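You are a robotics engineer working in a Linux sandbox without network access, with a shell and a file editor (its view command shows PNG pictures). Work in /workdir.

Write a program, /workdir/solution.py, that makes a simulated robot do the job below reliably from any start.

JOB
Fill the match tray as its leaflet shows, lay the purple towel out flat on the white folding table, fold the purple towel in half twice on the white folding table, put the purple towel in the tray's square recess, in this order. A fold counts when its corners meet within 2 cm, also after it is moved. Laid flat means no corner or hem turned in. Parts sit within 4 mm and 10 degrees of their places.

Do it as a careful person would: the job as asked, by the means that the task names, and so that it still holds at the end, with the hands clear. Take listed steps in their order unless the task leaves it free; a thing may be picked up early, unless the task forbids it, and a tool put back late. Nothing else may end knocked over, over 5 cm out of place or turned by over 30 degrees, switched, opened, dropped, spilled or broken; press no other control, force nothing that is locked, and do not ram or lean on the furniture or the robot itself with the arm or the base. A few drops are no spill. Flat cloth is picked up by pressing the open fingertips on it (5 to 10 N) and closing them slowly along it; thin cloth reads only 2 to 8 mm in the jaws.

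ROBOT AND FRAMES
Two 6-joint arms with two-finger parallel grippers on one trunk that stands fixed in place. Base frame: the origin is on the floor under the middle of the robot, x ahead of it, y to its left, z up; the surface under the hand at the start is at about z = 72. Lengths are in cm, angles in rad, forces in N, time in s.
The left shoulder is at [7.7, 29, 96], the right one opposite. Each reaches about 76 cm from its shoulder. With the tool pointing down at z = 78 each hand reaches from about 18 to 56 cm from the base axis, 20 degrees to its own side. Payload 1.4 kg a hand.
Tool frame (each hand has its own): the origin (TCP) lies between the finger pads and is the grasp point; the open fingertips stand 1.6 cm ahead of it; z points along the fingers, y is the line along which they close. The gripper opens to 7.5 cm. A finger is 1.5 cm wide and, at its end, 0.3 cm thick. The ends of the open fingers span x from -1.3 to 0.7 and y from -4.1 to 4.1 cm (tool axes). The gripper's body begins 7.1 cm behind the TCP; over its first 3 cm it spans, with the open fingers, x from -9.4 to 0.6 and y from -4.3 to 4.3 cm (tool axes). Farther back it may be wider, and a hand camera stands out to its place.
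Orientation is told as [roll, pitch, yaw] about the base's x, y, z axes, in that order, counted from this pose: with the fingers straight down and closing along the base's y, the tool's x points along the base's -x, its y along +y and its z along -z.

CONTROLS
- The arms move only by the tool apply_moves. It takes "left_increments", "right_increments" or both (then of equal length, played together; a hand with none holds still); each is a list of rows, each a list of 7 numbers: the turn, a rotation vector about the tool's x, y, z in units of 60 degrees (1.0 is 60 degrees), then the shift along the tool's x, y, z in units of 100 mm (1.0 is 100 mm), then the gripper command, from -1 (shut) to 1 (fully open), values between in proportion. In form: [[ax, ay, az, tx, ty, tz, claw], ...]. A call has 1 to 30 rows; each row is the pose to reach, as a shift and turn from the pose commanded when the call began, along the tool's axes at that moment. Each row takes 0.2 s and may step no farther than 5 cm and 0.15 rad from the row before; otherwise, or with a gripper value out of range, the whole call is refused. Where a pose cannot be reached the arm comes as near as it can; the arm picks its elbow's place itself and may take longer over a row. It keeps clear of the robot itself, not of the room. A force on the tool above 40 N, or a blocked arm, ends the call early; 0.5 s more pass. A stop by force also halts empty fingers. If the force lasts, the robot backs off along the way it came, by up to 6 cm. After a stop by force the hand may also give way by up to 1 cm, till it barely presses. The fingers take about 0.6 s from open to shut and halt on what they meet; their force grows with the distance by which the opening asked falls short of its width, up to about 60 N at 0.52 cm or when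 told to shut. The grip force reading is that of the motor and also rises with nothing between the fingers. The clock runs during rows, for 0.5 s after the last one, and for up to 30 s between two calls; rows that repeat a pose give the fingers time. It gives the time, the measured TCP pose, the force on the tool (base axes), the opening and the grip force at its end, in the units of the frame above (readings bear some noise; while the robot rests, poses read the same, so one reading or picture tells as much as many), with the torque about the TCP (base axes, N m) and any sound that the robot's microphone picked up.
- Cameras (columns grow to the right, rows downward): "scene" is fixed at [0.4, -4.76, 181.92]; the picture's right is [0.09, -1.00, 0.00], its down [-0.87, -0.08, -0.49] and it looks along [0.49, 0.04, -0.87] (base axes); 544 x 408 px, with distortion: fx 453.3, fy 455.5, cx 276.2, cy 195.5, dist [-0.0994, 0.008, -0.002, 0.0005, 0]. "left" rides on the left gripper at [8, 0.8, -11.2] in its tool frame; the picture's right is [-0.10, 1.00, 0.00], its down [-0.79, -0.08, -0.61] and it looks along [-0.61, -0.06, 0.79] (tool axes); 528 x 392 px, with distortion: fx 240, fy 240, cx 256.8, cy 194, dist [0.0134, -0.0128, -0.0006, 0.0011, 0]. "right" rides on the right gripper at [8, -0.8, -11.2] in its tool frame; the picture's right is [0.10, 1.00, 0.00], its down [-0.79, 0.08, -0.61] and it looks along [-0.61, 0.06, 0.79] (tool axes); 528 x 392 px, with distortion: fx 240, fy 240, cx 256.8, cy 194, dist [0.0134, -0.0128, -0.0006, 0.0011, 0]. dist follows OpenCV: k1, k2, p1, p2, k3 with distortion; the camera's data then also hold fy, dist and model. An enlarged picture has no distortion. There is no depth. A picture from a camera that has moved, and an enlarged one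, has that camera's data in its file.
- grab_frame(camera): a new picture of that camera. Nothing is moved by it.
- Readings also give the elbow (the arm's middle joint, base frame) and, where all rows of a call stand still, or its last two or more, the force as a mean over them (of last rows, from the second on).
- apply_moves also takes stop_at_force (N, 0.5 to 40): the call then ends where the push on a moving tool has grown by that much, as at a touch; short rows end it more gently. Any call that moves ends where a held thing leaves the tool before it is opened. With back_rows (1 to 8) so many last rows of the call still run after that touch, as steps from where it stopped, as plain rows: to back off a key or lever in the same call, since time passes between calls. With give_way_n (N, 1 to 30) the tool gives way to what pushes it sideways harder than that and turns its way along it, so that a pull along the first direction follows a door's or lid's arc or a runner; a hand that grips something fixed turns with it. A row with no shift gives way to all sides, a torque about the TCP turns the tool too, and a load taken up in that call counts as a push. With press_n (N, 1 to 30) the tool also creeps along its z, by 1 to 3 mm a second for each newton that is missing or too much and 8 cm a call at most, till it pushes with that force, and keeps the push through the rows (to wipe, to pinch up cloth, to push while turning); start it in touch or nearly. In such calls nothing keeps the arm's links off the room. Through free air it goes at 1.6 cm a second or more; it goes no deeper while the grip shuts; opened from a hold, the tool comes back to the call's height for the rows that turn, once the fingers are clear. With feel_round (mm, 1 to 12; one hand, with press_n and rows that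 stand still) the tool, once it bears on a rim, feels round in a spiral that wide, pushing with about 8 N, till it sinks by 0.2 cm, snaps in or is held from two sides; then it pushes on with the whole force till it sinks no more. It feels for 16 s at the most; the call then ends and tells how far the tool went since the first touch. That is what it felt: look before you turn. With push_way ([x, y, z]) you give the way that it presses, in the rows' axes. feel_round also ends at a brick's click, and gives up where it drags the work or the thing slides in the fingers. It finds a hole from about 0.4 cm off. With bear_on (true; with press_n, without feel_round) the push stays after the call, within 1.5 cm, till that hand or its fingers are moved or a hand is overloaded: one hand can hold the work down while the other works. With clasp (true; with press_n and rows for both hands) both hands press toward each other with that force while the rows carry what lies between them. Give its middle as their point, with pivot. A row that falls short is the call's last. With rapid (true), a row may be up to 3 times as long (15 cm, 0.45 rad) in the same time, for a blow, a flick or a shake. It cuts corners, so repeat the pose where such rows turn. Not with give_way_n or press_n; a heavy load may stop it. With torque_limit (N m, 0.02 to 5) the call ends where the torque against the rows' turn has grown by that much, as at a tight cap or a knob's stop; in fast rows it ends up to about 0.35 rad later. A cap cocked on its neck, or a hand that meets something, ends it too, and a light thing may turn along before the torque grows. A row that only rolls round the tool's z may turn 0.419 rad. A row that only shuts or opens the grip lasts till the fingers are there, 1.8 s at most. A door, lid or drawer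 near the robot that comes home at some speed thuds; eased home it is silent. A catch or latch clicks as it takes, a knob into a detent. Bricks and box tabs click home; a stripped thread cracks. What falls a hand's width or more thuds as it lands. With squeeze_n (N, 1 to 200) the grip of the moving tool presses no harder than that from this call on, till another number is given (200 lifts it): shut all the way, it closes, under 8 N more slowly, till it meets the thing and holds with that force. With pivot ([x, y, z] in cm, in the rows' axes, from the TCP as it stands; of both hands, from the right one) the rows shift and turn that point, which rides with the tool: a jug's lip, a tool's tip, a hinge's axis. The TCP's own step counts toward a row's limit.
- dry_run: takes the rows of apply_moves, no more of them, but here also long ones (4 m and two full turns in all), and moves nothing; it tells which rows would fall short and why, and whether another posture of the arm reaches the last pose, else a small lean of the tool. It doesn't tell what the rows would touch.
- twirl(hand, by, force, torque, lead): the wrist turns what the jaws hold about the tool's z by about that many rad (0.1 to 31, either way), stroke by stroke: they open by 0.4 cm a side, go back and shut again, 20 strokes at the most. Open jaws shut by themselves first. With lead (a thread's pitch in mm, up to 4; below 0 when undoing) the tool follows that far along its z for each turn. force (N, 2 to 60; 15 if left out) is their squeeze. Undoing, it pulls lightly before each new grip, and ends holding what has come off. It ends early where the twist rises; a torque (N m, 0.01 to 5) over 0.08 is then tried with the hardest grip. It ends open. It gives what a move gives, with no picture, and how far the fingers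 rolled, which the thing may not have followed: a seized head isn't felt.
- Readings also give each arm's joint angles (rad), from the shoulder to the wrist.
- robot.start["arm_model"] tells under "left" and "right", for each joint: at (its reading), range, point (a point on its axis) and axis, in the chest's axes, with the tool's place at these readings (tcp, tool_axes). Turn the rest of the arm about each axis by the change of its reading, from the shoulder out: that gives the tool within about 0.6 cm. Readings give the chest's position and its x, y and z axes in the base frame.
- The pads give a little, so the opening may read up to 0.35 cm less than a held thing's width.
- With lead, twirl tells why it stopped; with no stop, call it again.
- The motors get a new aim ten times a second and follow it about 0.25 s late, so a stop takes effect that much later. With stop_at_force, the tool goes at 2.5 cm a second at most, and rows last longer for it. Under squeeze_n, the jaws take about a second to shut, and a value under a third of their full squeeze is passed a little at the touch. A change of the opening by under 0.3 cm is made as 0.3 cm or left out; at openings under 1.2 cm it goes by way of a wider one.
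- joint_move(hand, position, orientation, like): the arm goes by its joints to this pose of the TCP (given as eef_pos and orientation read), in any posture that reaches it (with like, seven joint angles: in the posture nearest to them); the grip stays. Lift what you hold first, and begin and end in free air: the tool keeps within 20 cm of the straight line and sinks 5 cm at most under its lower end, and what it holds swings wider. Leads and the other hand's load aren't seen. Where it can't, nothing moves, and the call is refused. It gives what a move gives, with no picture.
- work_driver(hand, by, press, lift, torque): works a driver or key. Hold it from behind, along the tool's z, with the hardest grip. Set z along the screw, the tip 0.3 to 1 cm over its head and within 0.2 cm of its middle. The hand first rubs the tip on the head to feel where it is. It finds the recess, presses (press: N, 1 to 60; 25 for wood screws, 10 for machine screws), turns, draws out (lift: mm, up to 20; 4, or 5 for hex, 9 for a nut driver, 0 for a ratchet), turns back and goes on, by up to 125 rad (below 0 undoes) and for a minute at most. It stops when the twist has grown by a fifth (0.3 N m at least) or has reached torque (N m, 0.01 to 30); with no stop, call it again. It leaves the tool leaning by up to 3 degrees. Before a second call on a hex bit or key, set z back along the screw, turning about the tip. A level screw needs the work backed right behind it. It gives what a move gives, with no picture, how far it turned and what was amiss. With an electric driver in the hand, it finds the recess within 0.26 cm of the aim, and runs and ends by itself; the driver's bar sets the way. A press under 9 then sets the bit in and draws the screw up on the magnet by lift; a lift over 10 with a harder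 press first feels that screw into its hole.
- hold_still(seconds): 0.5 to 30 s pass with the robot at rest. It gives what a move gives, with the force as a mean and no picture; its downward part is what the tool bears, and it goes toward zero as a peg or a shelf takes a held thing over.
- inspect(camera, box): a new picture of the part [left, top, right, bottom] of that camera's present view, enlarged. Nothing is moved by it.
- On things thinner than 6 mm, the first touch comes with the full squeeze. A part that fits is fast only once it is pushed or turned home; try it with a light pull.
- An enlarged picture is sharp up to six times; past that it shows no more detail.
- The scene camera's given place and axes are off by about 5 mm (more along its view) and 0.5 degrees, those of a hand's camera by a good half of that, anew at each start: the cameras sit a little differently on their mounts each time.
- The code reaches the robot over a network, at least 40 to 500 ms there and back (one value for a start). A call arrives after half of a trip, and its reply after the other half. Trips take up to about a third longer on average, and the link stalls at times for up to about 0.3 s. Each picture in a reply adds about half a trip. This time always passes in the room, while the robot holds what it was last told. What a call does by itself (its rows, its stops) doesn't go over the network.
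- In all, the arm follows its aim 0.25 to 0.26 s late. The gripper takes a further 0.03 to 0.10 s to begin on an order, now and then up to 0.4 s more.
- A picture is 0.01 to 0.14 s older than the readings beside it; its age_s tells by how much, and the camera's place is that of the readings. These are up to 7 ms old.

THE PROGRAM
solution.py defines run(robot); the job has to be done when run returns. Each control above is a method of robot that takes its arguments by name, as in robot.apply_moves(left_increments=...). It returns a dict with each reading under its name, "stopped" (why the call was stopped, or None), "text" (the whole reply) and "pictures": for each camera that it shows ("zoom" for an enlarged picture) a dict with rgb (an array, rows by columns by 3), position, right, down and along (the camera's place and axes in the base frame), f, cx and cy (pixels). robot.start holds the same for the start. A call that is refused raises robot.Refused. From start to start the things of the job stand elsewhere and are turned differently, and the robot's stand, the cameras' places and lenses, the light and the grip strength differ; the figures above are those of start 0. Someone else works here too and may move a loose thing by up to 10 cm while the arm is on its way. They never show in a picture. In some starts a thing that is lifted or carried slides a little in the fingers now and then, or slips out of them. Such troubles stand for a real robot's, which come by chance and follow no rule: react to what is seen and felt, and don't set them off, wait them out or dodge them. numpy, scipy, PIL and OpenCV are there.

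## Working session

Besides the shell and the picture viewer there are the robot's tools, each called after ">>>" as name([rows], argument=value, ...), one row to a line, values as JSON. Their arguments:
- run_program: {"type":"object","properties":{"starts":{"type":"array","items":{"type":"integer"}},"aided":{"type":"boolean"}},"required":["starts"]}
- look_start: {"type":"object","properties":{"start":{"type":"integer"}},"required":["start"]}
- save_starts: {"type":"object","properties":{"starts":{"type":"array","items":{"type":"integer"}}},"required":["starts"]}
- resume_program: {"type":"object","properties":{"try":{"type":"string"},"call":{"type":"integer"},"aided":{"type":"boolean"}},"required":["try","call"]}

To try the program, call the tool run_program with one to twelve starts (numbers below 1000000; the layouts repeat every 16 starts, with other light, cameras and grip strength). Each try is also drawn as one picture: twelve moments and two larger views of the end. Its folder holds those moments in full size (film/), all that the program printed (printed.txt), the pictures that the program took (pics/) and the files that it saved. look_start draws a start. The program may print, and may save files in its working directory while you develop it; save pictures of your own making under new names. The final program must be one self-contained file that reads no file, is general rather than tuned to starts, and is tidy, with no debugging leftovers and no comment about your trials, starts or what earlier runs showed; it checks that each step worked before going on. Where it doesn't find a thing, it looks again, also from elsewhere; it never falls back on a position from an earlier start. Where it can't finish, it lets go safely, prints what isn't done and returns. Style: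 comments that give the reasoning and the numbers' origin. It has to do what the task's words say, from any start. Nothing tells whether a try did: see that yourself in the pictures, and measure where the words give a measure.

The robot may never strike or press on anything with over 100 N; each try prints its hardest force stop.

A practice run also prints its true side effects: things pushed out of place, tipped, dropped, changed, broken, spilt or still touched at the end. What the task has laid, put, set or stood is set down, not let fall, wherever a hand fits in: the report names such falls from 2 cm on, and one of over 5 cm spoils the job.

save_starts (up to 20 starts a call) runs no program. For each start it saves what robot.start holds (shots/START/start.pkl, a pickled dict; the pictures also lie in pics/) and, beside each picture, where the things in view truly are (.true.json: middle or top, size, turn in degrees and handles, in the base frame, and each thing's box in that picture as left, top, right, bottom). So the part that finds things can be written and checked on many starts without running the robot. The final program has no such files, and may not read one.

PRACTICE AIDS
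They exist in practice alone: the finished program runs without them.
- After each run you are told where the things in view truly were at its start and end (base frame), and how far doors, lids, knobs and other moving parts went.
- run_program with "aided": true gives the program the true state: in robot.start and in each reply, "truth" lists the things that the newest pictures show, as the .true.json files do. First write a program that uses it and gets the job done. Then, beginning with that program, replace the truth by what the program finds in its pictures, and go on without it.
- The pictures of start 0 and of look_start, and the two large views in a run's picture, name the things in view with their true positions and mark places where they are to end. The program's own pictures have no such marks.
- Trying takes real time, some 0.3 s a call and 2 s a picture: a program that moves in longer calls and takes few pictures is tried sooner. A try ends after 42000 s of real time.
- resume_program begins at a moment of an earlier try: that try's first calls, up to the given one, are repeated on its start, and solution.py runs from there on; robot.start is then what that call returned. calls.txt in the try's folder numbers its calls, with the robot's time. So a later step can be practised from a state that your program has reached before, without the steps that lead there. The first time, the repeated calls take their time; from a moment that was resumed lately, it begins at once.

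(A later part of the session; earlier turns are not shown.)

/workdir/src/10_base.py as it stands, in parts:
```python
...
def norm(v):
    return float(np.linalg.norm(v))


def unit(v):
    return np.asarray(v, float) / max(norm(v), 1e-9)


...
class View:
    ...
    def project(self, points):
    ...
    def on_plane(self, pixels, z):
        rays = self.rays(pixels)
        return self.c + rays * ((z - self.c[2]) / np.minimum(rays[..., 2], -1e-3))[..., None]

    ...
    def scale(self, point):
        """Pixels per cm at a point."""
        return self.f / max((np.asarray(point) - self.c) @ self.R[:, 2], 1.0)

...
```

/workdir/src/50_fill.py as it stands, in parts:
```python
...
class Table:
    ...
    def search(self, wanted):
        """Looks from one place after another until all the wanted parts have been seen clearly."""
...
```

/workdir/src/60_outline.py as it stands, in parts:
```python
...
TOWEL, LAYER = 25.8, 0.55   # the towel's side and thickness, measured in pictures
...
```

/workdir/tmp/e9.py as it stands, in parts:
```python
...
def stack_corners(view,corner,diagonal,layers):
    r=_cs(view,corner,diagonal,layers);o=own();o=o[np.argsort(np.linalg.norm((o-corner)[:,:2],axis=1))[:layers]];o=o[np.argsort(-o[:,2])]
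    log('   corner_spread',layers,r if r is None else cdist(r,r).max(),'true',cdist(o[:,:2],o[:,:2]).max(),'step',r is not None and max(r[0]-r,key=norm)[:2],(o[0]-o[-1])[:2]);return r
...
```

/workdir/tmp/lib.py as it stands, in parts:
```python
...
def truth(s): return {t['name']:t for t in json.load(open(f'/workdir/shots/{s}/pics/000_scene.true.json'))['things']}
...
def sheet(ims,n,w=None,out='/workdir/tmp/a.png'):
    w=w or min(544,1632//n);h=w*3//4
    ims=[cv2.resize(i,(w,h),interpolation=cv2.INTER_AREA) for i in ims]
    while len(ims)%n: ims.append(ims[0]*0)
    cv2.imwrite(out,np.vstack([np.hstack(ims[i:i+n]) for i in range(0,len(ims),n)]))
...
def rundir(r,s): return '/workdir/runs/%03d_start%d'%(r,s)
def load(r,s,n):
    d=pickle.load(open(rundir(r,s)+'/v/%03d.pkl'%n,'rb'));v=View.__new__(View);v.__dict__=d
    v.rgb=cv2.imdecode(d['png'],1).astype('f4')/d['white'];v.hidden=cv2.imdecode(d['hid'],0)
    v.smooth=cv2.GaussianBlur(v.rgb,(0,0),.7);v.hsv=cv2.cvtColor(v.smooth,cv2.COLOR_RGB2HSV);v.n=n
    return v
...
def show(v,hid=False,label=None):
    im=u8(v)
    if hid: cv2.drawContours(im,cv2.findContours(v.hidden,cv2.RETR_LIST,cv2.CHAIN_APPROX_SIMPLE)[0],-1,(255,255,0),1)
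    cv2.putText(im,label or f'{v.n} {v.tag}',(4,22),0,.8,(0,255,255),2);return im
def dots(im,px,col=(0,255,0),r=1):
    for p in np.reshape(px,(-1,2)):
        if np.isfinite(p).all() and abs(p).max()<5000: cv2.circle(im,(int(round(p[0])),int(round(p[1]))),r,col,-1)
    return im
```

```bash
cd /workdir; cat src/70_cloth.py
```

```text
# ----------------------------------------------------------------------------------------------- handling cloth

# By the number of layers: how far inside the rim the inner finger presses, and how much higher than on one layer it
# stands there. Bent up into the jaws, a loose layer falls 0.8 cm short of the one above, so two need more bite.
# Four are scooped up at a crease, and these numbers only tell how they are laid down.
BITE, RISE = {1: 2.7, 2: 3.5, 4: 3.3}, {1: 0.0, 2: 0.45, 4: 1.3}
# To take only the upper half of a stack, the outer finger stands this much higher than the inner one, which squashes
# it. That puts the outer fingertip just above the lower half.
PEEL = 0.45
BESIDE = 0.6        # the outer finger comes down this far outside the rim
SQUASHED = 0.3      # what one layer reads in the shut jaws, and under a pressing fingertip
READS = {1: (0.18, 0.59), 2: (0.5, 1.1)}    # the range of that for one layer and for two, as a rim may curl up in the jaws
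PRESS = 6.5         # N; the task asks for 5 to 10
SCOOP = 58 * DEG    # a finger pushed along the table jams unless it leans by more than the angle of friction, about 45
GUARD = 2.5         # the robot stops arms that come about this near to each other
HOVER = 6.0         # from this height a hand's camera sees 2.5 cm past the place where the fingers will come down


class Mishap(Exception):
    """The cloth was not caught or has slipped, or an arm was stopped on its way."""


def tip_pose(arm, point, R):
    R = arm.eased(point - R @ pad(R), R)
    return point - R @ pad(R), R


def tip_of(arm):
    p, R, _ = arm.pose
    return p + R @ pad(R)


class Grasp:
    """A place where the jaws straddle the cloth's rim: a corner or a spot on a hem, with the ways that the edges face.

    With aside, the fingers take the first of a corner's edges that far from the corner. With peel, they take only the
    upper half of the layers, and reach farther in, as its rim may lie inside the one that shows.
    """

    def __init__(self, point, sides, layers=1, aside=0.0, peel=False):
        self.point, self.sides, self.layers, self.aside = point, sides, layers, aside
        self.diagonal = len(sides) == 2 and not aside
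        self.inward = -unit(sum(sides) if self.diagonal else sides[0])
        self.yaw = heading(self.inward) + math.pi / 2       # of a hand that closes straight across the rim
        self.rim = point - aside * sides[-1]
        self.taken = layers // 2 if peel else layers
        self.bite, self.shut = BITE[self.taken] + 0.5 * peel, self.taken * SQUASHED
        # How much higher the inner fingertip stands than on one layer, and than the outer one.
        self.rise, self.roll = (RISE[layers] * 0.6, -PEEL) if peel else (RISE[layers], RISE[layers])

    @property
    def wide(self):
        return self.bite + BESIDE

    @property
    def spot(self):
        """Where the inner finger presses."""
        return self.rim + self.bite * self.inward

    def shifted(self, step):
        other = copy.copy(self)
        other.point, other.rim = self.point + step, self.rim + step
        return other

    def mended(self, gap):
        """The grasp to try next, deeper and with the outer finger higher or lower; None if the jaws hold what they should."""
        (least, most), other = READS[self.taken], copy.copy(self)
        other.bite += 0.6
        other.roll += -PEEL if gap > most else PEEL / 2 if self.roll < 0 else 0.0
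        return None if least < gap < most else other

    def span(self, R):
        """The opening that puts the outer finger beside the cloth; jaws that are askew to a hem need more."""
        return self.wide if self.diagonal else self.wide / max(0.7, abs(R[:, 1] @ self.inward))

    def finger(self, R, opening):
        """The inner fingertip, which is the one on the cloth, in the tool's axes."""
        return pad(R) + [0, math.copysign(opening / 2, R[:, 1] @ self.inward), 0]

    def pose(self, R, opening, lift=0.0):
        """The tool's pose with the inner fingertip on the cloth, given the hand's axes with level jaws.

        On a stack the hand rolls, so that the outer fingertip still reaches the table and gets under the last layer.
        """
        way = math.copysign(1, R[:, 1] @ self.inward) * R[:, 1]
        rolled = rot(math.asin(self.roll / max(opening, abs(self.roll) + 1.3)) * np.cross(way, UP)) @ R
        # Jaws that are askew to a corner's diagonal still have to cross it inside the cloth.
        inner = self.rim + 1.7 * (self.inward - (self.inward @ way) * way) + self.bite * way if self.diagonal else self.spot
        return inner + (self.rise + SQUASHED + lift) * UP - rolled @ self.finger(R, opening), rolled

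    def scooping(self, R, inside, opening, lift=0.0):
        """The tool's pose and opening with the hand rolled far over and its lower fingertip that far inside the rim."""
        rolled = rot(SCOOP * np.cross(self.inward, UP)) @ R
        lower = self.rim + inside * self.inward + (SQUASHED + lift) * UP
        return lower - rolled @ (self.finger(R, opening) * [1, -1, 1]), rolled, opening

    def held(self, R):
        """The shut fingertips' place and the tool's axes."""
        p, rolled = self.pose(R, self.shut)
        return p + rolled @ pad(rolled), rolled

    def stances(self, table, arm, freedom):
        """How an arm can pinch here, within freedom (degrees) of closing straight across: (cost, turn, tilt, axes)."""
        body = gripper_points(arm, self.wide)
        upper = np.tile(body[:, 2] < -4, 3)
        for turn, tilt in itertools.product(range(0, 360, 10), (-15, -7, 2, 10, 18, 25, 31, 36, 41)):
            askew, R = abs(wrap(turn, 180)), attitude(self.yaw + turn * DEG, tilt * DEG)
            if askew > freedom or arm.slack(*self.pose(R, self.wide)) < 0.05:
                continue
            poses = [self.pose(R, self.wide), self.pose(R, self.shut), self.pose(R, self.wide, HOVER)]
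            slack, points = min(arm.slack(*pose) for pose in poses), np.concatenate([p + body @ axes.T for p, axes in poses])
            # All but the fingers stay above the ball rest, which is 1.2 cm high, and the tray.
            room = min(table.clearance(points, None, False), table.clearance(points[upper]) - 0.9)
            if slack > 0.05 and room > 0.6:
                yield askew / 40 + ((tilt - 10) / 26) ** 2 + 2 * max(0, 0.25 - slack) + max(0, 1.2 - room), turn, tilt, R

    def found_by(self, rig, arm):
        """The same grasp, measured again by a hand that is over it; None if that hand doesn't see the rim there."""
        outline = Outline([rig.look(arm, [self.point, self.rim], 5.5)], self.rim, 7.0 + self.aside / 2, self.layers)
        point = outline.locate(self.point, self.sides, self.aside)
        if point is None:
            # A corner that is not square, or half hidden by the heap, still shows as the rim's outermost point.
            offsets = outline.points[outline.seen] - self.rim[:2]
            near = offsets[np.linalg.norm(offsets, axis=1) < 1.5]
            if not len(near):
                return None
            point = self.point + at(near[(near @ self.inward[:2] + 0.5 * np.linalg.norm(near, axis=1)).argmin()], 0)
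        return self.shifted(point - self.point)


def spacing(poses):
    """How near two arms in these poses, {arm: (place, axes)}, come to each other."""
    if len(poses) < 2 or math.dist(*(pose[0] for pose in poses.values())) > 55:
        return 20.0
    clouds = []
    for arm, (p, R, *_) in poses.items():
        joints = arm.skeleton(arm.joints(p, R)[0])[0]
        clouds.append(np.r_[np.linspace(joints[0], joints[1], 6), np.linspace(joints[1], joints[2], 6)[1:], joints[3:4],
                            p + gripper_points(arm, 3.0) @ R.T])
    # The links are 10 cm thick; the robot's own guard gives the upper arms, with their motors, a wider berth.
    radii = np.pad([7.0] * 6 + [5.0] * 6, (0, len(clouds[0]) - 12))
    return (cdist(*clouds) - radii - radii[:, None]).min()


def in_turns(paths):
    """Times the arms' rows, together or one after the other, so that they keep apart: (least spacing, rows)."""
    longest, options = max(map(len, paths.values())), []
    for late in None, *paths:
        waits = {arm: longest - len(rows) if late is None else longest * (arm is late) for arm, rows in paths.items()}
        timed = {arm: [arm.pose] * waits[arm] + rows for arm, rows in paths.items()}
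        options.append((min(spacing({arm: rows[min(i, len(rows) - 1)] for arm, rows in timed.items()})
                            for i in range(3, 2 * longest + 3)), timed))
        if options[-1][0] > GUARD:
            break
    return max(options, key=lambda option: option[0])


def passable(table, curve):
    """Whether the arms can take the fingertips along curve(t) -> {arm: (point, axes)}."""
    for t in np.linspace(1, 0.1, 10):
        poses = {arm: tip_pose(arm, *stop) for arm, stop in curve(t).items()}
        if spacing(poses) < GUARD or any(
                arm.slack(p, R) < -0.01 or table.clearance(p + gripper_points(arm, 0.0) @ R.T, None, False) < 0.6
                for arm, (p, R) in poses.items()):
            return False
    return True


def cheapest(options, count):
    """The cheapest ways to pick one option, (cost, ...), for each arm, {arm: options}: (cost, {arm: the rest of it})."""
    picks = heapq.nsmallest(count, itertools.product(*options.values()), key=lambda pick: sum(one[0] for one in pick))
    return [(sum(one[0] for one in pick), {arm: one[1:] for arm, one in zip(options, pick)}) for pick in picks]


def transfer(table, starts, ends, route, freedom, leeway, mirrored=False):
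    """The best way to pinch the cloth at starts and lay it down at ends, each {arm: Grasp}, or None.

    The hands turn as the cloth does and keep their tilt, within leeway (degrees). In a fold, mirrored, the cloth
    passes under the other finger instead. route makes the curve between the fingertips' poses at both ends.
    Returns (cost, first axes, last axes).
    """
    def clear(grasps, choices, count):
        """A few of the cheapest choices in which the arms keep apart, low and lifted."""
        return itertools.islice(((cost, pick) for cost, pick in cheapest(choices, count) if all(
            spacing({arm: grasps[arm].pose(pick[arm][0], grasps[arm].shut, lift) for arm in pick}) > GUARD + 0.5
            for lift in (0, HOVER))), 0, count // 50, 3)

    options = {}
    for arm, start in starts.items():
        firsts, options[arm] = list(start.stances(table, arm, freedom)), []
        lasts = list(ends[arm].stances(table, arm, freedom + leeway)) if firsts else []
        for cost, turn, tilt, R in firsts:
            twists = [math.hypot(wrap(last[1] - (180 - turn if mirrored else turn), 360), last[2] - tilt) for last in lasts]
            # The hand takes the shorter way round, which must not lead through the stop of its roll joint.
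            onward = [(0.6 * last[0] + twist / 30, last[3]) for last, twist in zip(lasts, twists) if twist <= leeway
                      and abs(swivel(arm, ends[arm].point, last[3]) - swivel(arm, start.point, R)) < 170 * DEG]
            if onward:
                options[arm].append((cost + min(one[0] for one in onward), R, onward))
        if not options[arm]:
            return None
    for cost, pick in clear(starts, options, 1800):
        for _, last in clear(ends, {arm: onward for arm, (_, onward) in pick.items()}, 600):
            axes = [{arm: one[0] for arm, one in choice.items()} for choice in (pick, last)]
            held = [{arm: grasps[arm].held(R) for arm, R in each.items()} for grasps, each in zip((starts, ends), axes)]
            if passable(table, route(*held)):
                return cost, *axes
    return None


def swivel(arm, point, R):
    """The hand's yaw, counted on through the turret and the roll joint without ever wrapping round."""
    radial = heading(point - SHOULDER[arm.side])
    return radial + wrap(hand_yaw(R) - radial)


def blend(R0, R1, t):
    return R0 @ rot(t * rotvec(R0.T @ R1))


def follow(rig, curve, rows, start=0.0, end=1.0):
    """Takes the fingertips that hold the cloth along a curve, or a part of it."""
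    stops = [curve(start + t * (end - start)) for t in ease(np.arange(1, rows + 1) / rows)]
    paths = {arm: [(*tip_pose(arm, *stop[arm]), 0.0) for stop in stops] for arm in stops[0]}
    if rig.move(paths, touching=True) or any(arm.gap < SQUASHED / 2 or norm(tip_of(arm) - point) > 3
                                             for arm, (point, _) in stops[-1].items()):
        raise Mishap


def in_step(stops, step):
    """Rows that take several arms to their stops, {arm: (place, axes, opening)}, in the same time."""
    count = max(len(arm.path(stop, step=step, rows=2)) for arm, stop in stops.items())
    return {arm: arm.path(stop, step=step, rows=count) for arm, stop in stops.items()}


def trim(rig, stops):
    """Takes out the last millimetres by which friction leaves the arms off their stops."""
    for _ in range(2):
        if all(norm(arm.pose[0] - stop[0]) < 0.17 for arm, stop in stops.items()):
            break
        rig.move(in_step(stops, 0.4), touching=True)


def approach(rig, stops):
    """Brings the hands to their stops over the cloth; where their ways would cross, first to places farther apart."""
    rig.park(*(arm for arm in rig.arms.values() if len(stops) == 2 or arm not in stops))
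    for arm in stops:
        rig.renew(arm)
    middle = np.mean([stop[0] for stop in stops.values()], 0)
    for apart in 0.0, 4.0, 8.0:
        paths = {arm: rig.over(arm, p + apart * unit(p - middle), *rest) for arm, (p, *rest) in stops.items()}
        least, paths = in_turns(paths)
        if least > GUARD - 0.5:
            break
    if least < GUARD - 0.5 or rig.move(paths) or apart and rig.move(in_step(stops, 2.0)):
        raise Mishap


def sighted(rig, arm, grasp, R):
    """A grasp as measured by the hand that will be there, from 3 cm nearer to its corner, which then is in plain view."""
    approach(rig, {arm: (*grasp.shifted(3 * grasp.sides[-1]).pose(R, grasp.wide, HOVER), grasp.wide)})
    return grasp.found_by(rig, arm) or grasp


def pinch(rig, grasps, axes):
    """Hovers, looks, presses the open fingertips on the cloth and closes them slowly; a hand that misses tries again.

    The inner finger stays where it is and the outer one sweeps the rim up against it, so the towel isn't dragged.
    Returns for each arm the step from the grasp's point, as its camera saw it, to where the inner finger came down.
    """
    def stops(lift):
        return {arm: (*grasp.pose(axes[arm], grasp.span(axes[arm]), lift), grasp.span(axes[arm]))
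                for arm, grasp in grasps.items()}

    def pressing(arm, opening, share):
        grasp = grasps[arm]
        force = -share * (PRESS + 0.8 * (grasp.layers - 1)) * UP
        return (*arm.pushing(*grasp.pose(axes[arm], max(opening, grasp.shut)), force), opening)

    approach(rig, stops(HOVER))
    bites = {}
    for _ in range(3):
        grasps = {arm: grasp.found_by(rig, arm) for arm, grasp in grasps.items()}
        if None in grasps.values():
            break
        spans = {arm: stop[2] for arm, stop in stops(0.0).items()}
        rig.move(in_step(stops(1.3), 1.6), touching=True)
        trim(rig, stops(1.3))
        rig.move(in_step(stops(0.3), 0.4), touching=True)
        rig.move({arm: [pressing(arm, spans[arm], share) for share in (0, 0.35, 0.7, 1)] for arm in grasps}, True)
        for arm, grasp in grasps.items():
            bites[arm] = at(arm.pose[0] + arm.pose[1] @ grasp.finger(axes[arm], spans[arm]) - grasp.point, 0.0)
        # The gripper takes steps of 3 mm or more only, and none under 1.2 cm but the last.
        count = int((min(spans.values()) - 1.3) / 0.33) + 1
        if rig.move({arm: [pressing(arm, opening, 1) for opening in (*np.linspace(spans[arm], 1.3, count)[1:], 0, 0, 0)]
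                     for arm in grasps}, True, squeeze_n=200):
            break
        again = {arm: other for arm, grasp in grasps.items() if (other := grasp.mended(arm.gap))}
        if not again:
            return bites
        release(rig, {arm: grasps[arm] for arm in again}, axes)
        grasps = again
    raise Mishap


def scoop(rig, arm, grasp, R):
    """Slides one fingertip along the table under a stack's crease while the other closes down on it.

    A pinch would bend the stack up into the jaws, which draws the upper layers out of line.
    """
    approach(rig, {arm: (*grasp.pose(R, 4.0, HOVER), 4.0)})
    grasp = grasp.found_by(rig, arm)
    if grasp is None or rig.move({arm: arm.path(*(grasp.scooping(R, -1.2, 4.0, lift) for lift in (3.5, 0.6)), step=1.6)}):
        raise Mishap
    p, rolled, _ = grasp.scooping(R, -1.2, 4.0)
    rig.move({arm: [(*arm.pushing(p, rolled, -force * UP), 4.0) for force in (0, 1.5, 3)]}, touching=True)
    touch = np.clip(arm.pose[0][2] - p[2], -0.4, 0.4)
    # The upper fingertip comes down 2.8 cm inside the rim, and the lower one passes under it.
    rows = [grasp.scooping(R, inside, 4.0, touch) for inside in np.linspace(-1.2, 2.8 - 4.0 * math.cos(SCOOP), 6)]
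    rows += [(*grasp.scooping(R, 2.8 - max(opening, 1.1) * math.cos(SCOOP), max(opening, 1.1), touch)[:2], opening)
             for opening in (*np.linspace(4.0, 1.6, 8)[1:], 0, 0, 0)]
    if rig.move({arm: [(*arm.pushing(p, axes, -1.5 * UP), opening) for p, axes, opening in rows]}, True,
                squeeze_n=200) or arm.gap < 2 * SQUASHED:
        raise Mishap


def unscoop(rig, arm, grasp):
    """The upper finger lifts off the stack, and the lower one slides out sideways from under it."""
    p, R, _ = arm.pose
    way = math.copysign(0.5, R[:, 1] @ grasp.inward) * R[:, 1]
    rows = [(p + (opening - arm.gap) * way, R, opening) for opening in (1.5, 2.0, 2.5, 3.0, 3.0)]
    rig.move({arm: rows + glide(rows[-1], (rows[-1][0] - 4 * grasp.inward + UP, R, 3.0), 0.6)}, touching=True)
    rig.move({arm: arm.path((arm.pose[0] + HOVER * UP, R), step=1.5)})


def release(rig, grasps, axes):
    """The pinch in reverse: one finger stays on the cloth while the other backs away, so that the rim can unroll."""
    like = next(iter(grasps.values()))
    openings = np.arange(max(1.3, like.shut + 0.5), like.wide + 0.9, 0.45)
    rig.move({arm: [(*grasp.pose(axes[arm], opening), opening) for opening in openings] for arm, grasp in grasps.items()},
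             touching=True)
    rig.move(in_step({arm: (*grasp.pose(axes[arm], openings[-1], HOVER), openings[-1]) for arm, grasp in grasps.items()}, 1.5))
```

```bash
cd /workdir; for d in runs/04[346]_start*; do echo $d $(grep -n "survey\|find_site" $d/dev.txt | head -1 | cut -d']' -f1 | cut -d'[' -f2) '|' $(tail -1 $d/dev.txt | cut -c1-22); done; cat tmp/cs3.py; cat tmp/sm.py
```

```text
runs/043_start128 429.8 1505 p72 | [1030.8 5209 p142] FIN
runs/043_start129 298.9 1034 p52 | [ 515.9 2099 p92] FINA
runs/043_start131 410.6 1342 p58 | [1031.8 4901 p136] FIN
runs/043_start132 438.1 1449 p61 | [ 721.5 2866 p106] FIN
runs/043_start133 336.6 1130 p54 | [1042.7 4646 p139] FIN
runs/043_start135 315.0 1096 p55 | [ 653.5 2729 p108] FIN
runs/043_start136 288.0 1021 p54 | [ 635.6 2656 p106] FIN
runs/043_start137 356.0 1320 p58 | [1021.6 4812 p139] FIN
runs/043_start138 369.3 1188 p56 | [1146.6 5272 p142] FIN
runs/043_start139 331.1 1122 p54 | [1071.8 5452 p156] FIN
runs/043_start140 310.5 1124 p52 | [ 621.8 2481 p99] FINA
runs/043_start143 355.0 1212 p59 | [1075.0 4603 p128] FIN
runs/044_start12 71.8 270 p16 | [ 354.3 2187 p63] FINA
runs/044_start20 67.0 243 p16 | [ 301.9 2014 p61] FINA
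runs/044_start21 70.0 251 p15 | [ 343.1 2156 p52] FINA
runs/044_start28 61.3 241 p15 | [ 323.0 2205 p56] FINA
runs/044_start36 78.2 276 p16 | [ 332.5 2118 p52] FINA
runs/044_start37 60.3 225 p15 | [ 317.5 2155 p56] FINA
runs/044_start4 65.0 225 p15 | [ 347.4 2191 p55] FINA
runs/044_start44 67.1 234 p15 | [ 364.2 2191 p62] FINA
runs/044_start5 75.8 274 p16 | [ 457.6 2322 p55] FINA
runs/044_start52 61.1 220 p15 | [ 372.0 2053 p54] FINA
runs/044_start53 74.6 290 p16 | [ 402.6 2301 p53] FINA
runs/044_start60 72.6 255 p16 | [ 364.5 2155 p59] FINA
runs/046_start144 296.1 1191 p53 | [ 943.8 5779 p109] FIN
runs/046_start147 | [ 361.8 1345 p56] FINA
runs/046_start148 376.9 1485 p53 | [ 952.3 6017 p126] FIN
runs/046_start149 375.3 1439 p59 | [ 721.4 4064 p105] FIN
runs/046_start150 418.6 1699 p70 | [ 682.5 3753 p116] FIN
runs/046_start152 354.4 1367 p55 | [ 740.7 4107 p103] FIN
runs/046_start154 315.7 1238 p54 | [ 592.4 2971 p96] FINA
runs/046_start156 | [ 100.8 371 p23] FINA
runs/046_start157 335.0 1232 p54 | [ 596.7 3143 p95] FINA
runs/046_start158 349.1 1403 p58 | [ 874.0 5493 p129] FIN
runs/046_start159 296.6 1220 p54 | [ 937.8 6007 p144] FIN
runs/046_start160 451.9 1788 p81 | [ 909.8 5456 p139] FIN
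exec(open('/workdir/tmp/cs.py').read().split("if __name__")[0])
C=[(43,)+c for c in cases(43,(128,129,131,132,133,135,136,137,138,139,140))]+[(44,)+c for c in cases(44,(4,5,12,20,21,28,36,37,44,52,53,60))]
ims=[]
for r,s,v,k,oo,aim,d,meas in C:
    c=cs(v,aim,d,k)
    if c is None: continue
    right=d[1]<0;ahead=toward(heading(d)+(135 if right else -135)*DEG)[:2];left=np.array([-ahead[1],ahead[0]]);A=np.array([ahead,left])
    if k==2 and right: print(s,v.cam[:5],'R true',A@(oo[0,:2]-oo[1,:2]),'inset %.2f'%((c[0]-c[1:])@left).max(),'spread %.2f'%cdist(c,c).max())
    if k==4:
        im=show(v,label=f'{s}/{v.n} {cdist(c,c).max():.2f} {cdist(oo[:,:2],oo[:,:2]).max():.2f}');dots(im,v.project(oo),(0,255,0),4)
        dots(im,v.project(np.c_[c[:1],[aim[2]+(k+.5)*LAYER]]),(0,0,255),4);dots(im,v.project(np.c_[c[1:],[aim[2]+(k/2-.4)*LAYER]*3]),(255,0,0),4)
        p=v.project(oo.mean(0)).astype(int);h=int(3.2*v.scale(oo.mean(0)));im=cv2.copyMakeBorder(im,400,400,400,400,0);lab=im[400:430,400:720].copy();im=cv2.resize(im[400+p[1]-h:400+p[1]+h,400+p[0]-h*4//3:400+p[0]+h*4//3],(320,240));im[:30]=lab;ims.append(im)
sheet(ims,5,320)
import re,glob,sys
for d in sorted(glob.glob('/workdir/runs/%03d_start*'%int(sys.argv[1]))):
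    if len(sys.argv)>2 and d.split('start')[1] not in sys.argv[2:]: continue
    out=[]
    for line in open(d+'/dev.txt'):
        t=re.match(r'\[\s*(\d+)\.\d+\s+\d+ p(\d+)\] +(\w+) (.*)',line)
        if not t: continue
        T,n,k,rest=t.groups()
        if k=='find_site': out.append('site@%s'%T)
        elif k=='spread': out.append('s' if 'RAISED' not in rest else 's!')
        elif k=='fold': out.append('F(p%s)'%n if 'True' in rest else 'F!' if 'RAISED' in rest else 'F-')
        elif k=='corner_spread':
            a=rest.split();out.append('[%s:%s/%s]'%(a[0],a[1][:4],a[3][:4]))
        elif k=='scoop': out.append('scoop'+('!' if 'RAISED' in rest else ''))
        elif k=='stowed': out.append('STOWED '+rest[:5]+'@'+T)
        elif k in('STOPPED','stand_up'): out.append('<%s %s>'%(k,rest[:60]))
    print(d.split('start')[1],' '.join(out))
```

```bash
cd /workdir; grep -h "corner_spread" /dev/null runs/046_start*/dev.txt -H | sed 's/runs.046_start//; s/.dev.txt//' | cut -c1-140
```

```text
148:[ 642.3 3464 p81]    corner_spread 2 0.799 true 0.5 step [0.15 0.56] [0.3 0.4]
148:[ 646.2 3478 p82]    corner_spread 2 2.253 true 1.985 step [-1.71  1.23] [-1.5  1.3]
148:[ 756.8 4535 p97]    corner_spread 2 0.294 true 0.854 step [0.06 0.24] [0.3 0.8]
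148:[ 760.3 4546 p98]    corner_spread 2 2.367 true 2.062 step [-1.53  1.46] [-1.3  1.6]
148:[ 866.9 5403 p113]    corner_spread 2 1.089 true 0.849 step [0.52 0.76] [0.6 0.6]
148:[ 870.6 5415 p114]    corner_spread 2 1.103 true 1.14 step [-0.44  1.01] [-0.3  1.1]
148:[ 926.3 5849 p123]    corner_spread 4 0.622 true 1.334 step [ 0.11 -0.61] [0.5 0.6]
149:[ 611.6 2854 p85]    corner_spread 2 0.332 true 0.2 step [0.14 0.3 ] [0.2 0. ]
149:[ 621.4 2890 p86]    corner_spread 2 0.937 true 0.922 step [-0.08  0.93] [0.2 0.9]
149:[ 670.1 3455 p94]    corner_spread 4 1.293 true 1.204 step [-0.33 -1.25] [ 0.5 -0.6]
149:[ 715.1 4043 p103]    corner_spread 4 1.949 true 1.749 step [-0.51 -1.66] [ 0.4 -0.1]
150:[ 593.3 2577 p96]    corner_spread 2 1.732 true 2.01 step [-0.58 -1.63] [ 0.2 -2. ]
150:[ 596.2 2588 p97]    corner_spread 2 1.291 true 1.404 step [-0.1   1.29] [0.1 1.4]
150:[ 635.1 3199 p105]    corner_spread 4 0.691 true 1.825 step [-0.35 -0.6 ] [-0.4 -0.8]
150:[ 675.9 3732 p114]    corner_spread 4 1.415 true 2.088 step [-0.58 -0.96] [-0.4 -0.3]
152:[ 619.4 2729 p83]    corner_spread 2 0.404 true 0.2 step [-0.22 -0.07] [-0.2  0. ]
152:[ 632.4 2781 p84]    corner_spread 2 1.745 true 1.487 step [-0.72  1.22] [-0.5  1.4]
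152:[ 686.4 3468 p92]    corner_spread 4 1.244 true 1.334 step [ 0.18 -1.23] [ 0.4 -0.5]
152:[ 733.9 4085 p101]    corner_spread 4 1.467 true 1.404 step [-0.27 -1.44] [ 0.2 -0.1]
154:[ 496.4 1991 p76]    corner_spread 2 0.98 true 0.906 step [0.85 0.25] [0.9 0.1]
154:[ 499.3 1997 p77]    corner_spread 2 0.629 true 0.825 step [-0.02  0.63] [0.2 0.8]
154:[ 542.1 2205 p85]    corner_spread 4 0.837 true 1.253 step [-0.14 -0.82] [0.5 0.2]
154:[ 585.5 2943 p94]    corner_spread 4 1.748 true 2.53 step [-0.74 -1.24] [0.2 1.1]
157:[ 496.4 2040 p75]    corner_spread 2 0.244 true 0.1 step [0.08 0.23] [0.  0.1]
157:[ 500.0 2048 p76]    corner_spread 2 1.248 true 1.03 step [-0.49  0.79] [-0.5  0.9]
157:[ 544.2 2340 p84]    corner_spread 4 1.625 true 1.334 step [ 1.3  -0.07] [ 1.3 -0.2]
157:[ 589.3 3113 p93]    corner_spread 4 1.735 true 2.102 step [ 0.14 -1.34] [1.  0.6]
158:[ 617.3 3163 p87]    corner_spread 2 1.629 true 1.628 step [1.54 0.53] [1.6 0.3]
158:[ 620.5 3175 p88]    corner_spread 2 1.208 true 0.894 step [-0.62  0.66] [-0.4  0.8]
158:[ 780.6 4619 p109]    corner_spread 2 0.85 true 2.002 step [0.85 0.07] [2.  0.1]
158:[ 783.6 4629 p110]    corner_spread 2 1.547 true 1.628 step [-0.47  1.48] [-0.3  1.6]
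158:[ 824.3 5012 p118]    corner_spread 4 1.199 true 2.159 step [0.64 0.95] [0.8 0.8]
158:[ 867.1 5470 p127]    corner_spread 4 1.154 true 3.081 step [-0.69 -0.55] [0.4 1.7]
159:[ 541.3 2768 p82]    corner_spread 2 1.485 true 1.0 step [0.71 1.3 ] [0.8 0.6]
159:[ 550.8 2808 p83]    corner_spread 2 1.791 true 1.523 step [-0.64  1.31] [-0.6  1.4]
159:[ 644.4 3806 p98]    corner_spread 2 1.898 true 1.204 step [0.84 1.7 ] [0.8 0.9]
159:[ 654.0 3836 p99]    corner_spread 2 1.495 true 1.204 step [-0.87  0.8 ] [-0.8  0.9]
159:[ 749.8 4564 p114]    corner_spread 2 1.242 true 0.671 step [0.39 1.18] [0.3 0.6]
159:[ 759.6 4592 p115]    corner_spread 2 1.488 true 1.131 step [-0.94  0.73] [-0.8  0.8]
159:[ 851.2 5358 p130]    corner_spread 2 0.617 true 0.4 step [0.11 0.61] [-0.4  0. ]
159:[ 860.8 5386 p131]    corner_spread 2 1.841 true 1.487 step [-1.21  0.12] [-1.4  0.5]
160:[ 723.9 4085 p110]    corner_spread 2 0.54 true 0.447 step [0.49 0.23] [ 0.4 -0.2]
160:[ 727.0 4095 p111]    corner_spread 2 2.914 true 2.751 step [-1.14  2.51] [-0.9  2.6]
160:[ 848.6 4947 p128]    corner_spread 2 0.356 true 0.361 step [0.14 0.33] [-0.2  0.3]
160:[ 851.3 4957 p129]    corner_spread 2 1.479 true 1.221 step [-0.87  0.94] [-0.7  1. ]
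```

```bash
cd /workdir; cat tmp/cs.py | head -30; cat > tmp/a5.py <<'E'
exec(open('/workdir/tmp/lib.py').read())
import re
def own_of(v):
    t=v.truth['purple towel'];return t
v=load(46,159,81);print(v.tag,own_of(v))
E
python3 tmp/a5.py; grep -n "def own" -A10 tmp/hooks.py; grep -n "TRUE open" tmp/hooks.py
```

```text
exec(open('/workdir/tmp/lib.py').read())
import re,inspect
src=open('/workdir/src/60_outline.py').read()
a=src.index('def corner_spread');b=src.index('class Outline')
exec(src[a:b].replace('def corner_spread','def cs').replace('return cdist(corners, corners).max()','return np.array(corners)'))
def cases(run,starts):
    for s in starts:
        L=open(rundir(run,s)+'/dev.txt').read().split('\n')
        for l in L:
            m=re.search(r'p(\d+)\]    corner_spread (\d) ([\d.]+) true',l)
            if not m: continue
            v=load(run,s,int(m[1])-1);k=int(m[2]);t=v.truth['purple towel'];o=np.array(t['own_corners'])
            z=72.4 if o[:,2].min()>72.6 and k==4 else 72.
            aim=v.on_plane(np.array(v.rgb.shape[1::-1])/2,z)
            oo=o[np.argsort(np.linalg.norm((o-aim)[:,:2],axis=1))[:k]];oo=oo[np.argsort(-oo[:,2])]
            d=unit((oo.mean(0)-t['centre'])*[1,1,0])
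            if k==2:
                e=unit((o.mean(0)-t['centre'])*[1,1,0]);d=unit(e+unit((oo.mean(0)-o.mean(0))*[1,1,0]))
            yield s,v,k,oo,aim,d,float(m[3])
if __name__=='__main__':
  ims=[]
  for s,v,k,oo,aim,d,meas in cases(43,(128,129,131,132,133,135,136,137,138,139,140)):
    c=cs(v,aim,d,k)
    if c is None: continue
    ang=math.acos(unit(v.c-aim)[2])/DEG;ways=[toward(heading(d)+t*DEG)[:2] for t in(-27,0,27)]
    vis=np.r_[oo[:1,:2],[oo[(oo[:,:2]@w).argmax(),:2] for w in ways]]
    off=(c-vis)
    print(s,v.n,v.cam[:5].ljust(5),k,'ang %2.0f'%ang,'meas %.2f/%.2f vis %.2f true %.2f'%(meas,cdist(c,c).max(),cdist(vis,vis).max(),cdist(oo[:,:2],oo[:,:2]).max()),'top z %.1f'%(oo[0,2]-aim[2]),'top-outer err',off[0]-off[1:].mean(0),'view',((v.c-aim)/(v.c-aim)[2])[:2])
    if k==4:
        im=show(v,label=f'{s}/{v.n} {cdist(c,c).max():.2f} {cdist(oo[:,:2],oo[:,:2]).max():.2f}');dots(im,v.project(oo),(0,255,0),3)
views_of {'name': 'purple towel', 'centre': [34.2, 8.6, 72.7], 'corners': [[40.0, 21.5, 72.8], [27.3, 20.8, 72.5], [28.8, -4.5, 72.9], [40.8, -4.3, 73.4]], 'top_z': 74.0, 'own_corners': [[28.8, -4.5, 72.9], [28.2, -3.1, 73.5], [28.1, 21.4, 73.2], [27.3, 20.8, 72.5]], 'lies_open': 0.51}
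3:def own(): return np.array(tw().get('own_corners',np.zeros((4,3))),float)
4-def tilt_of(R): return round(hand_yaw(R)/DEG),round(math.asin(-R[2,0])/DEG)
5-def spread4():
6-    o=own();return 'maxH %.2f max3 %.2f'%(max(norm((a-b)[:2]) for a in o for b in o),max(norm(a-b) for a in o for b in o))
7-def corners_line(): return ['open',tw().get('lies_open',0),'top',tw().get('top_z'),own().tolist(),spread4()]
8-_oblong=Outline.oblong
9-def _ob(r):
10-    c=_oblong(r);f=c is not None and Figure(c);o=own()
11-    log('   outline area %.0f seen %.2f miss %.2f wavy %.2f'%(r.area,r.seen.mean(),getattr(r,'missing',9),getattr(r,'wavy',9)),f and (np.array(f.depths),np.array(f.widths)),
12-        'err',f and np.array([np.linalg.norm((o-k)[:,:2],axis=1).min() for k in c]))
13-    return c
```

```bash
cd /workdir; cat > tmp/cs4.py <<'E'
exec(open('/workdir/tmp/lib.py').read())
import re
def cases(run,starts):
    for s in starts:
        for l in open(rundir(run,s)+'/dev.txt'):
            m=re.search(r'p(\d+)\]    corner_spread (\d) ([\d.]+) true',l)
            if not m: continue
            v=load(run,s,int(m[1])-1);k=int(m[2]);t=v.truth['purple towel'];o=np.array(t['own_corners'])
            z=72.4 if t['centre'][1]<-8 and k==4 and o[:,1].mean()<-5 else 72.
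            aim=v.on_plane(np.array(v.rgb.shape[1::-1])/2,z)
            oo=o[np.argsort(np.linalg.norm((o-aim)[:,:2],axis=1))[:k]];oo=oo[np.argsort(-oo[:,2])]
            d=unit((oo.mean(0)-t['centre'])*[1,1,0])
            if k==2:
                e=unit((o.mean(0)-t['centre'])*[1,1,0]);d=unit(e+unit((oo.mean(0)-o.mean(0))*[1,1,0]))
            yield s,v,k,oo,aim,d,float(m[3])
def tile(s,v,k,oo,aim,d,meas,c=None):
    c=stack_corners(v,aim,d,k) if c is None else c
    im=show(v,label=f'{s}/{v.n} {meas:.2f} {cdist(oo[:,:2],oo[:,:2]).max():.2f}');dots(im,v.project(oo),(0,255,0),3)
    if c is not None: dots(im,v.project(np.c_[c[:1,:2],[aim[2]+(k+.5)*LAYER]]),(0,0,255),3);dots(im,v.project(np.c_[c[1:,:2],[aim[2]+(k/2-.4)*LAYER]*(len(c)-1)]),(255,0,0),3)
    p=v.project(oo.mean(0)).astype(int);h=int(3.4*v.scale(oo.mean(0)));im=cv2.copyMakeBorder(im,400,400,400,400,0);lab=im[400:430,400:720].copy()
    im=cv2.resize(im[400+p[1]-h:400+p[1]+h,400+p[0]-h*4//3:400+p[0]+h*4//3],(400,300));im[:30,:320]=lab;return im
if __name__=='__main__':
    C=list(cases(46,(148,149,150,152,154,157,158,159,160)))
    sheet([tile(*c) for c in C if c[2]==2 and c[5][1]>0],4,400)
    sheet([tile(*c) for c in C if c[2]==4],4,400,'/workdir/tmp/b.png')
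    for c in C:
        if c[2]==4 or c[5][1]>0: print(c[0],c[1].n,c[1].cam,c[2],'view',((c[1].c-c[4])/(c[1].c-c[4])[2])[:2],'z',c[3][:,2]-72)
E
python3 tmp/cs4.py
```

```text
148 80 left 2 view [0. 0.] z [1.4 0.3]
148 96 left 2 view [0. 0.] z [1.4 0.3]
148 112 left 2 view [-0.  0.] z [1.3 0.3]
148 122 left 4 view [-0.  0.] z [2.1 1.3 0.8 0.4]
149 84 left 2 view [ 0. -0.] z [1.4 0.3]
149 93 left 4 view [0.   0.01] z [2.4 1.2 0.8 0.3]
149 102 right 4 view [-0.   -0.01] z [2.8 1.5 1.2 0.7]
150 95 left 2 view [0.   0.01] z [1.1 0.7]
150 104 left 4 view [-0.  0.] z [2.  0.9 0.9 0.4]
150 113 right 4 view [ 0.01 -0.01] z [2.2 1.3 1.  0.7]
152 82 left 2 view [0. 0.] z [1.2 0.4]
152 91 left 4 view [0. 0.] z [2.1 1.3 0.8 0.3]
152 100 right 4 view [-0.01 -0.  ] z [2.5 1.6 1.1 0.7]
154 75 left 2 view [0. 0.] z [1.7 0.4]
154 84 left 4 view [-0. -0.] z [2.2 1.1 0.8 0.4]
154 93 right 4 view [0. 0.] z [2.6 2.1 1.1 0.8]
157 74 left 2 view [-0.01 -0.  ] z [1.2 0.3]
157 83 left 4 view [-0. -0.] z [2.1 0.9 0.7 0.3]
157 92 right 4 view [ 0. -0.] z [2.5 1.3 1.2 0.7]
158 86 left 2 view [-0.    0.01] z [0.8 0.3]
158 108 left 2 view [-0.    0.01] z [0.9 0.3]
158 117 left 4 view [0.   0.01] z [1.9 0.8 0.8 0.3]
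158 126 right 4 view [-0.   -0.01] z [2.  0.9 0.9 0.7]
159 81 left 2 view [0. 0.] z [1.2 0.5]
159 97 left 2 view [0.01 0.01] z [1.4 0.4]
159 113 left 2 view [0.01 0.  ] z [1.3 0.5]
159 129 left 2 view [0.01 0.  ] z [1.2 0.5]
160 109 left 2 view [-0.01  0.01] z [1.2 0.5]
160 127 left 2 view [-0.  0.] z [1.  0.4]
```

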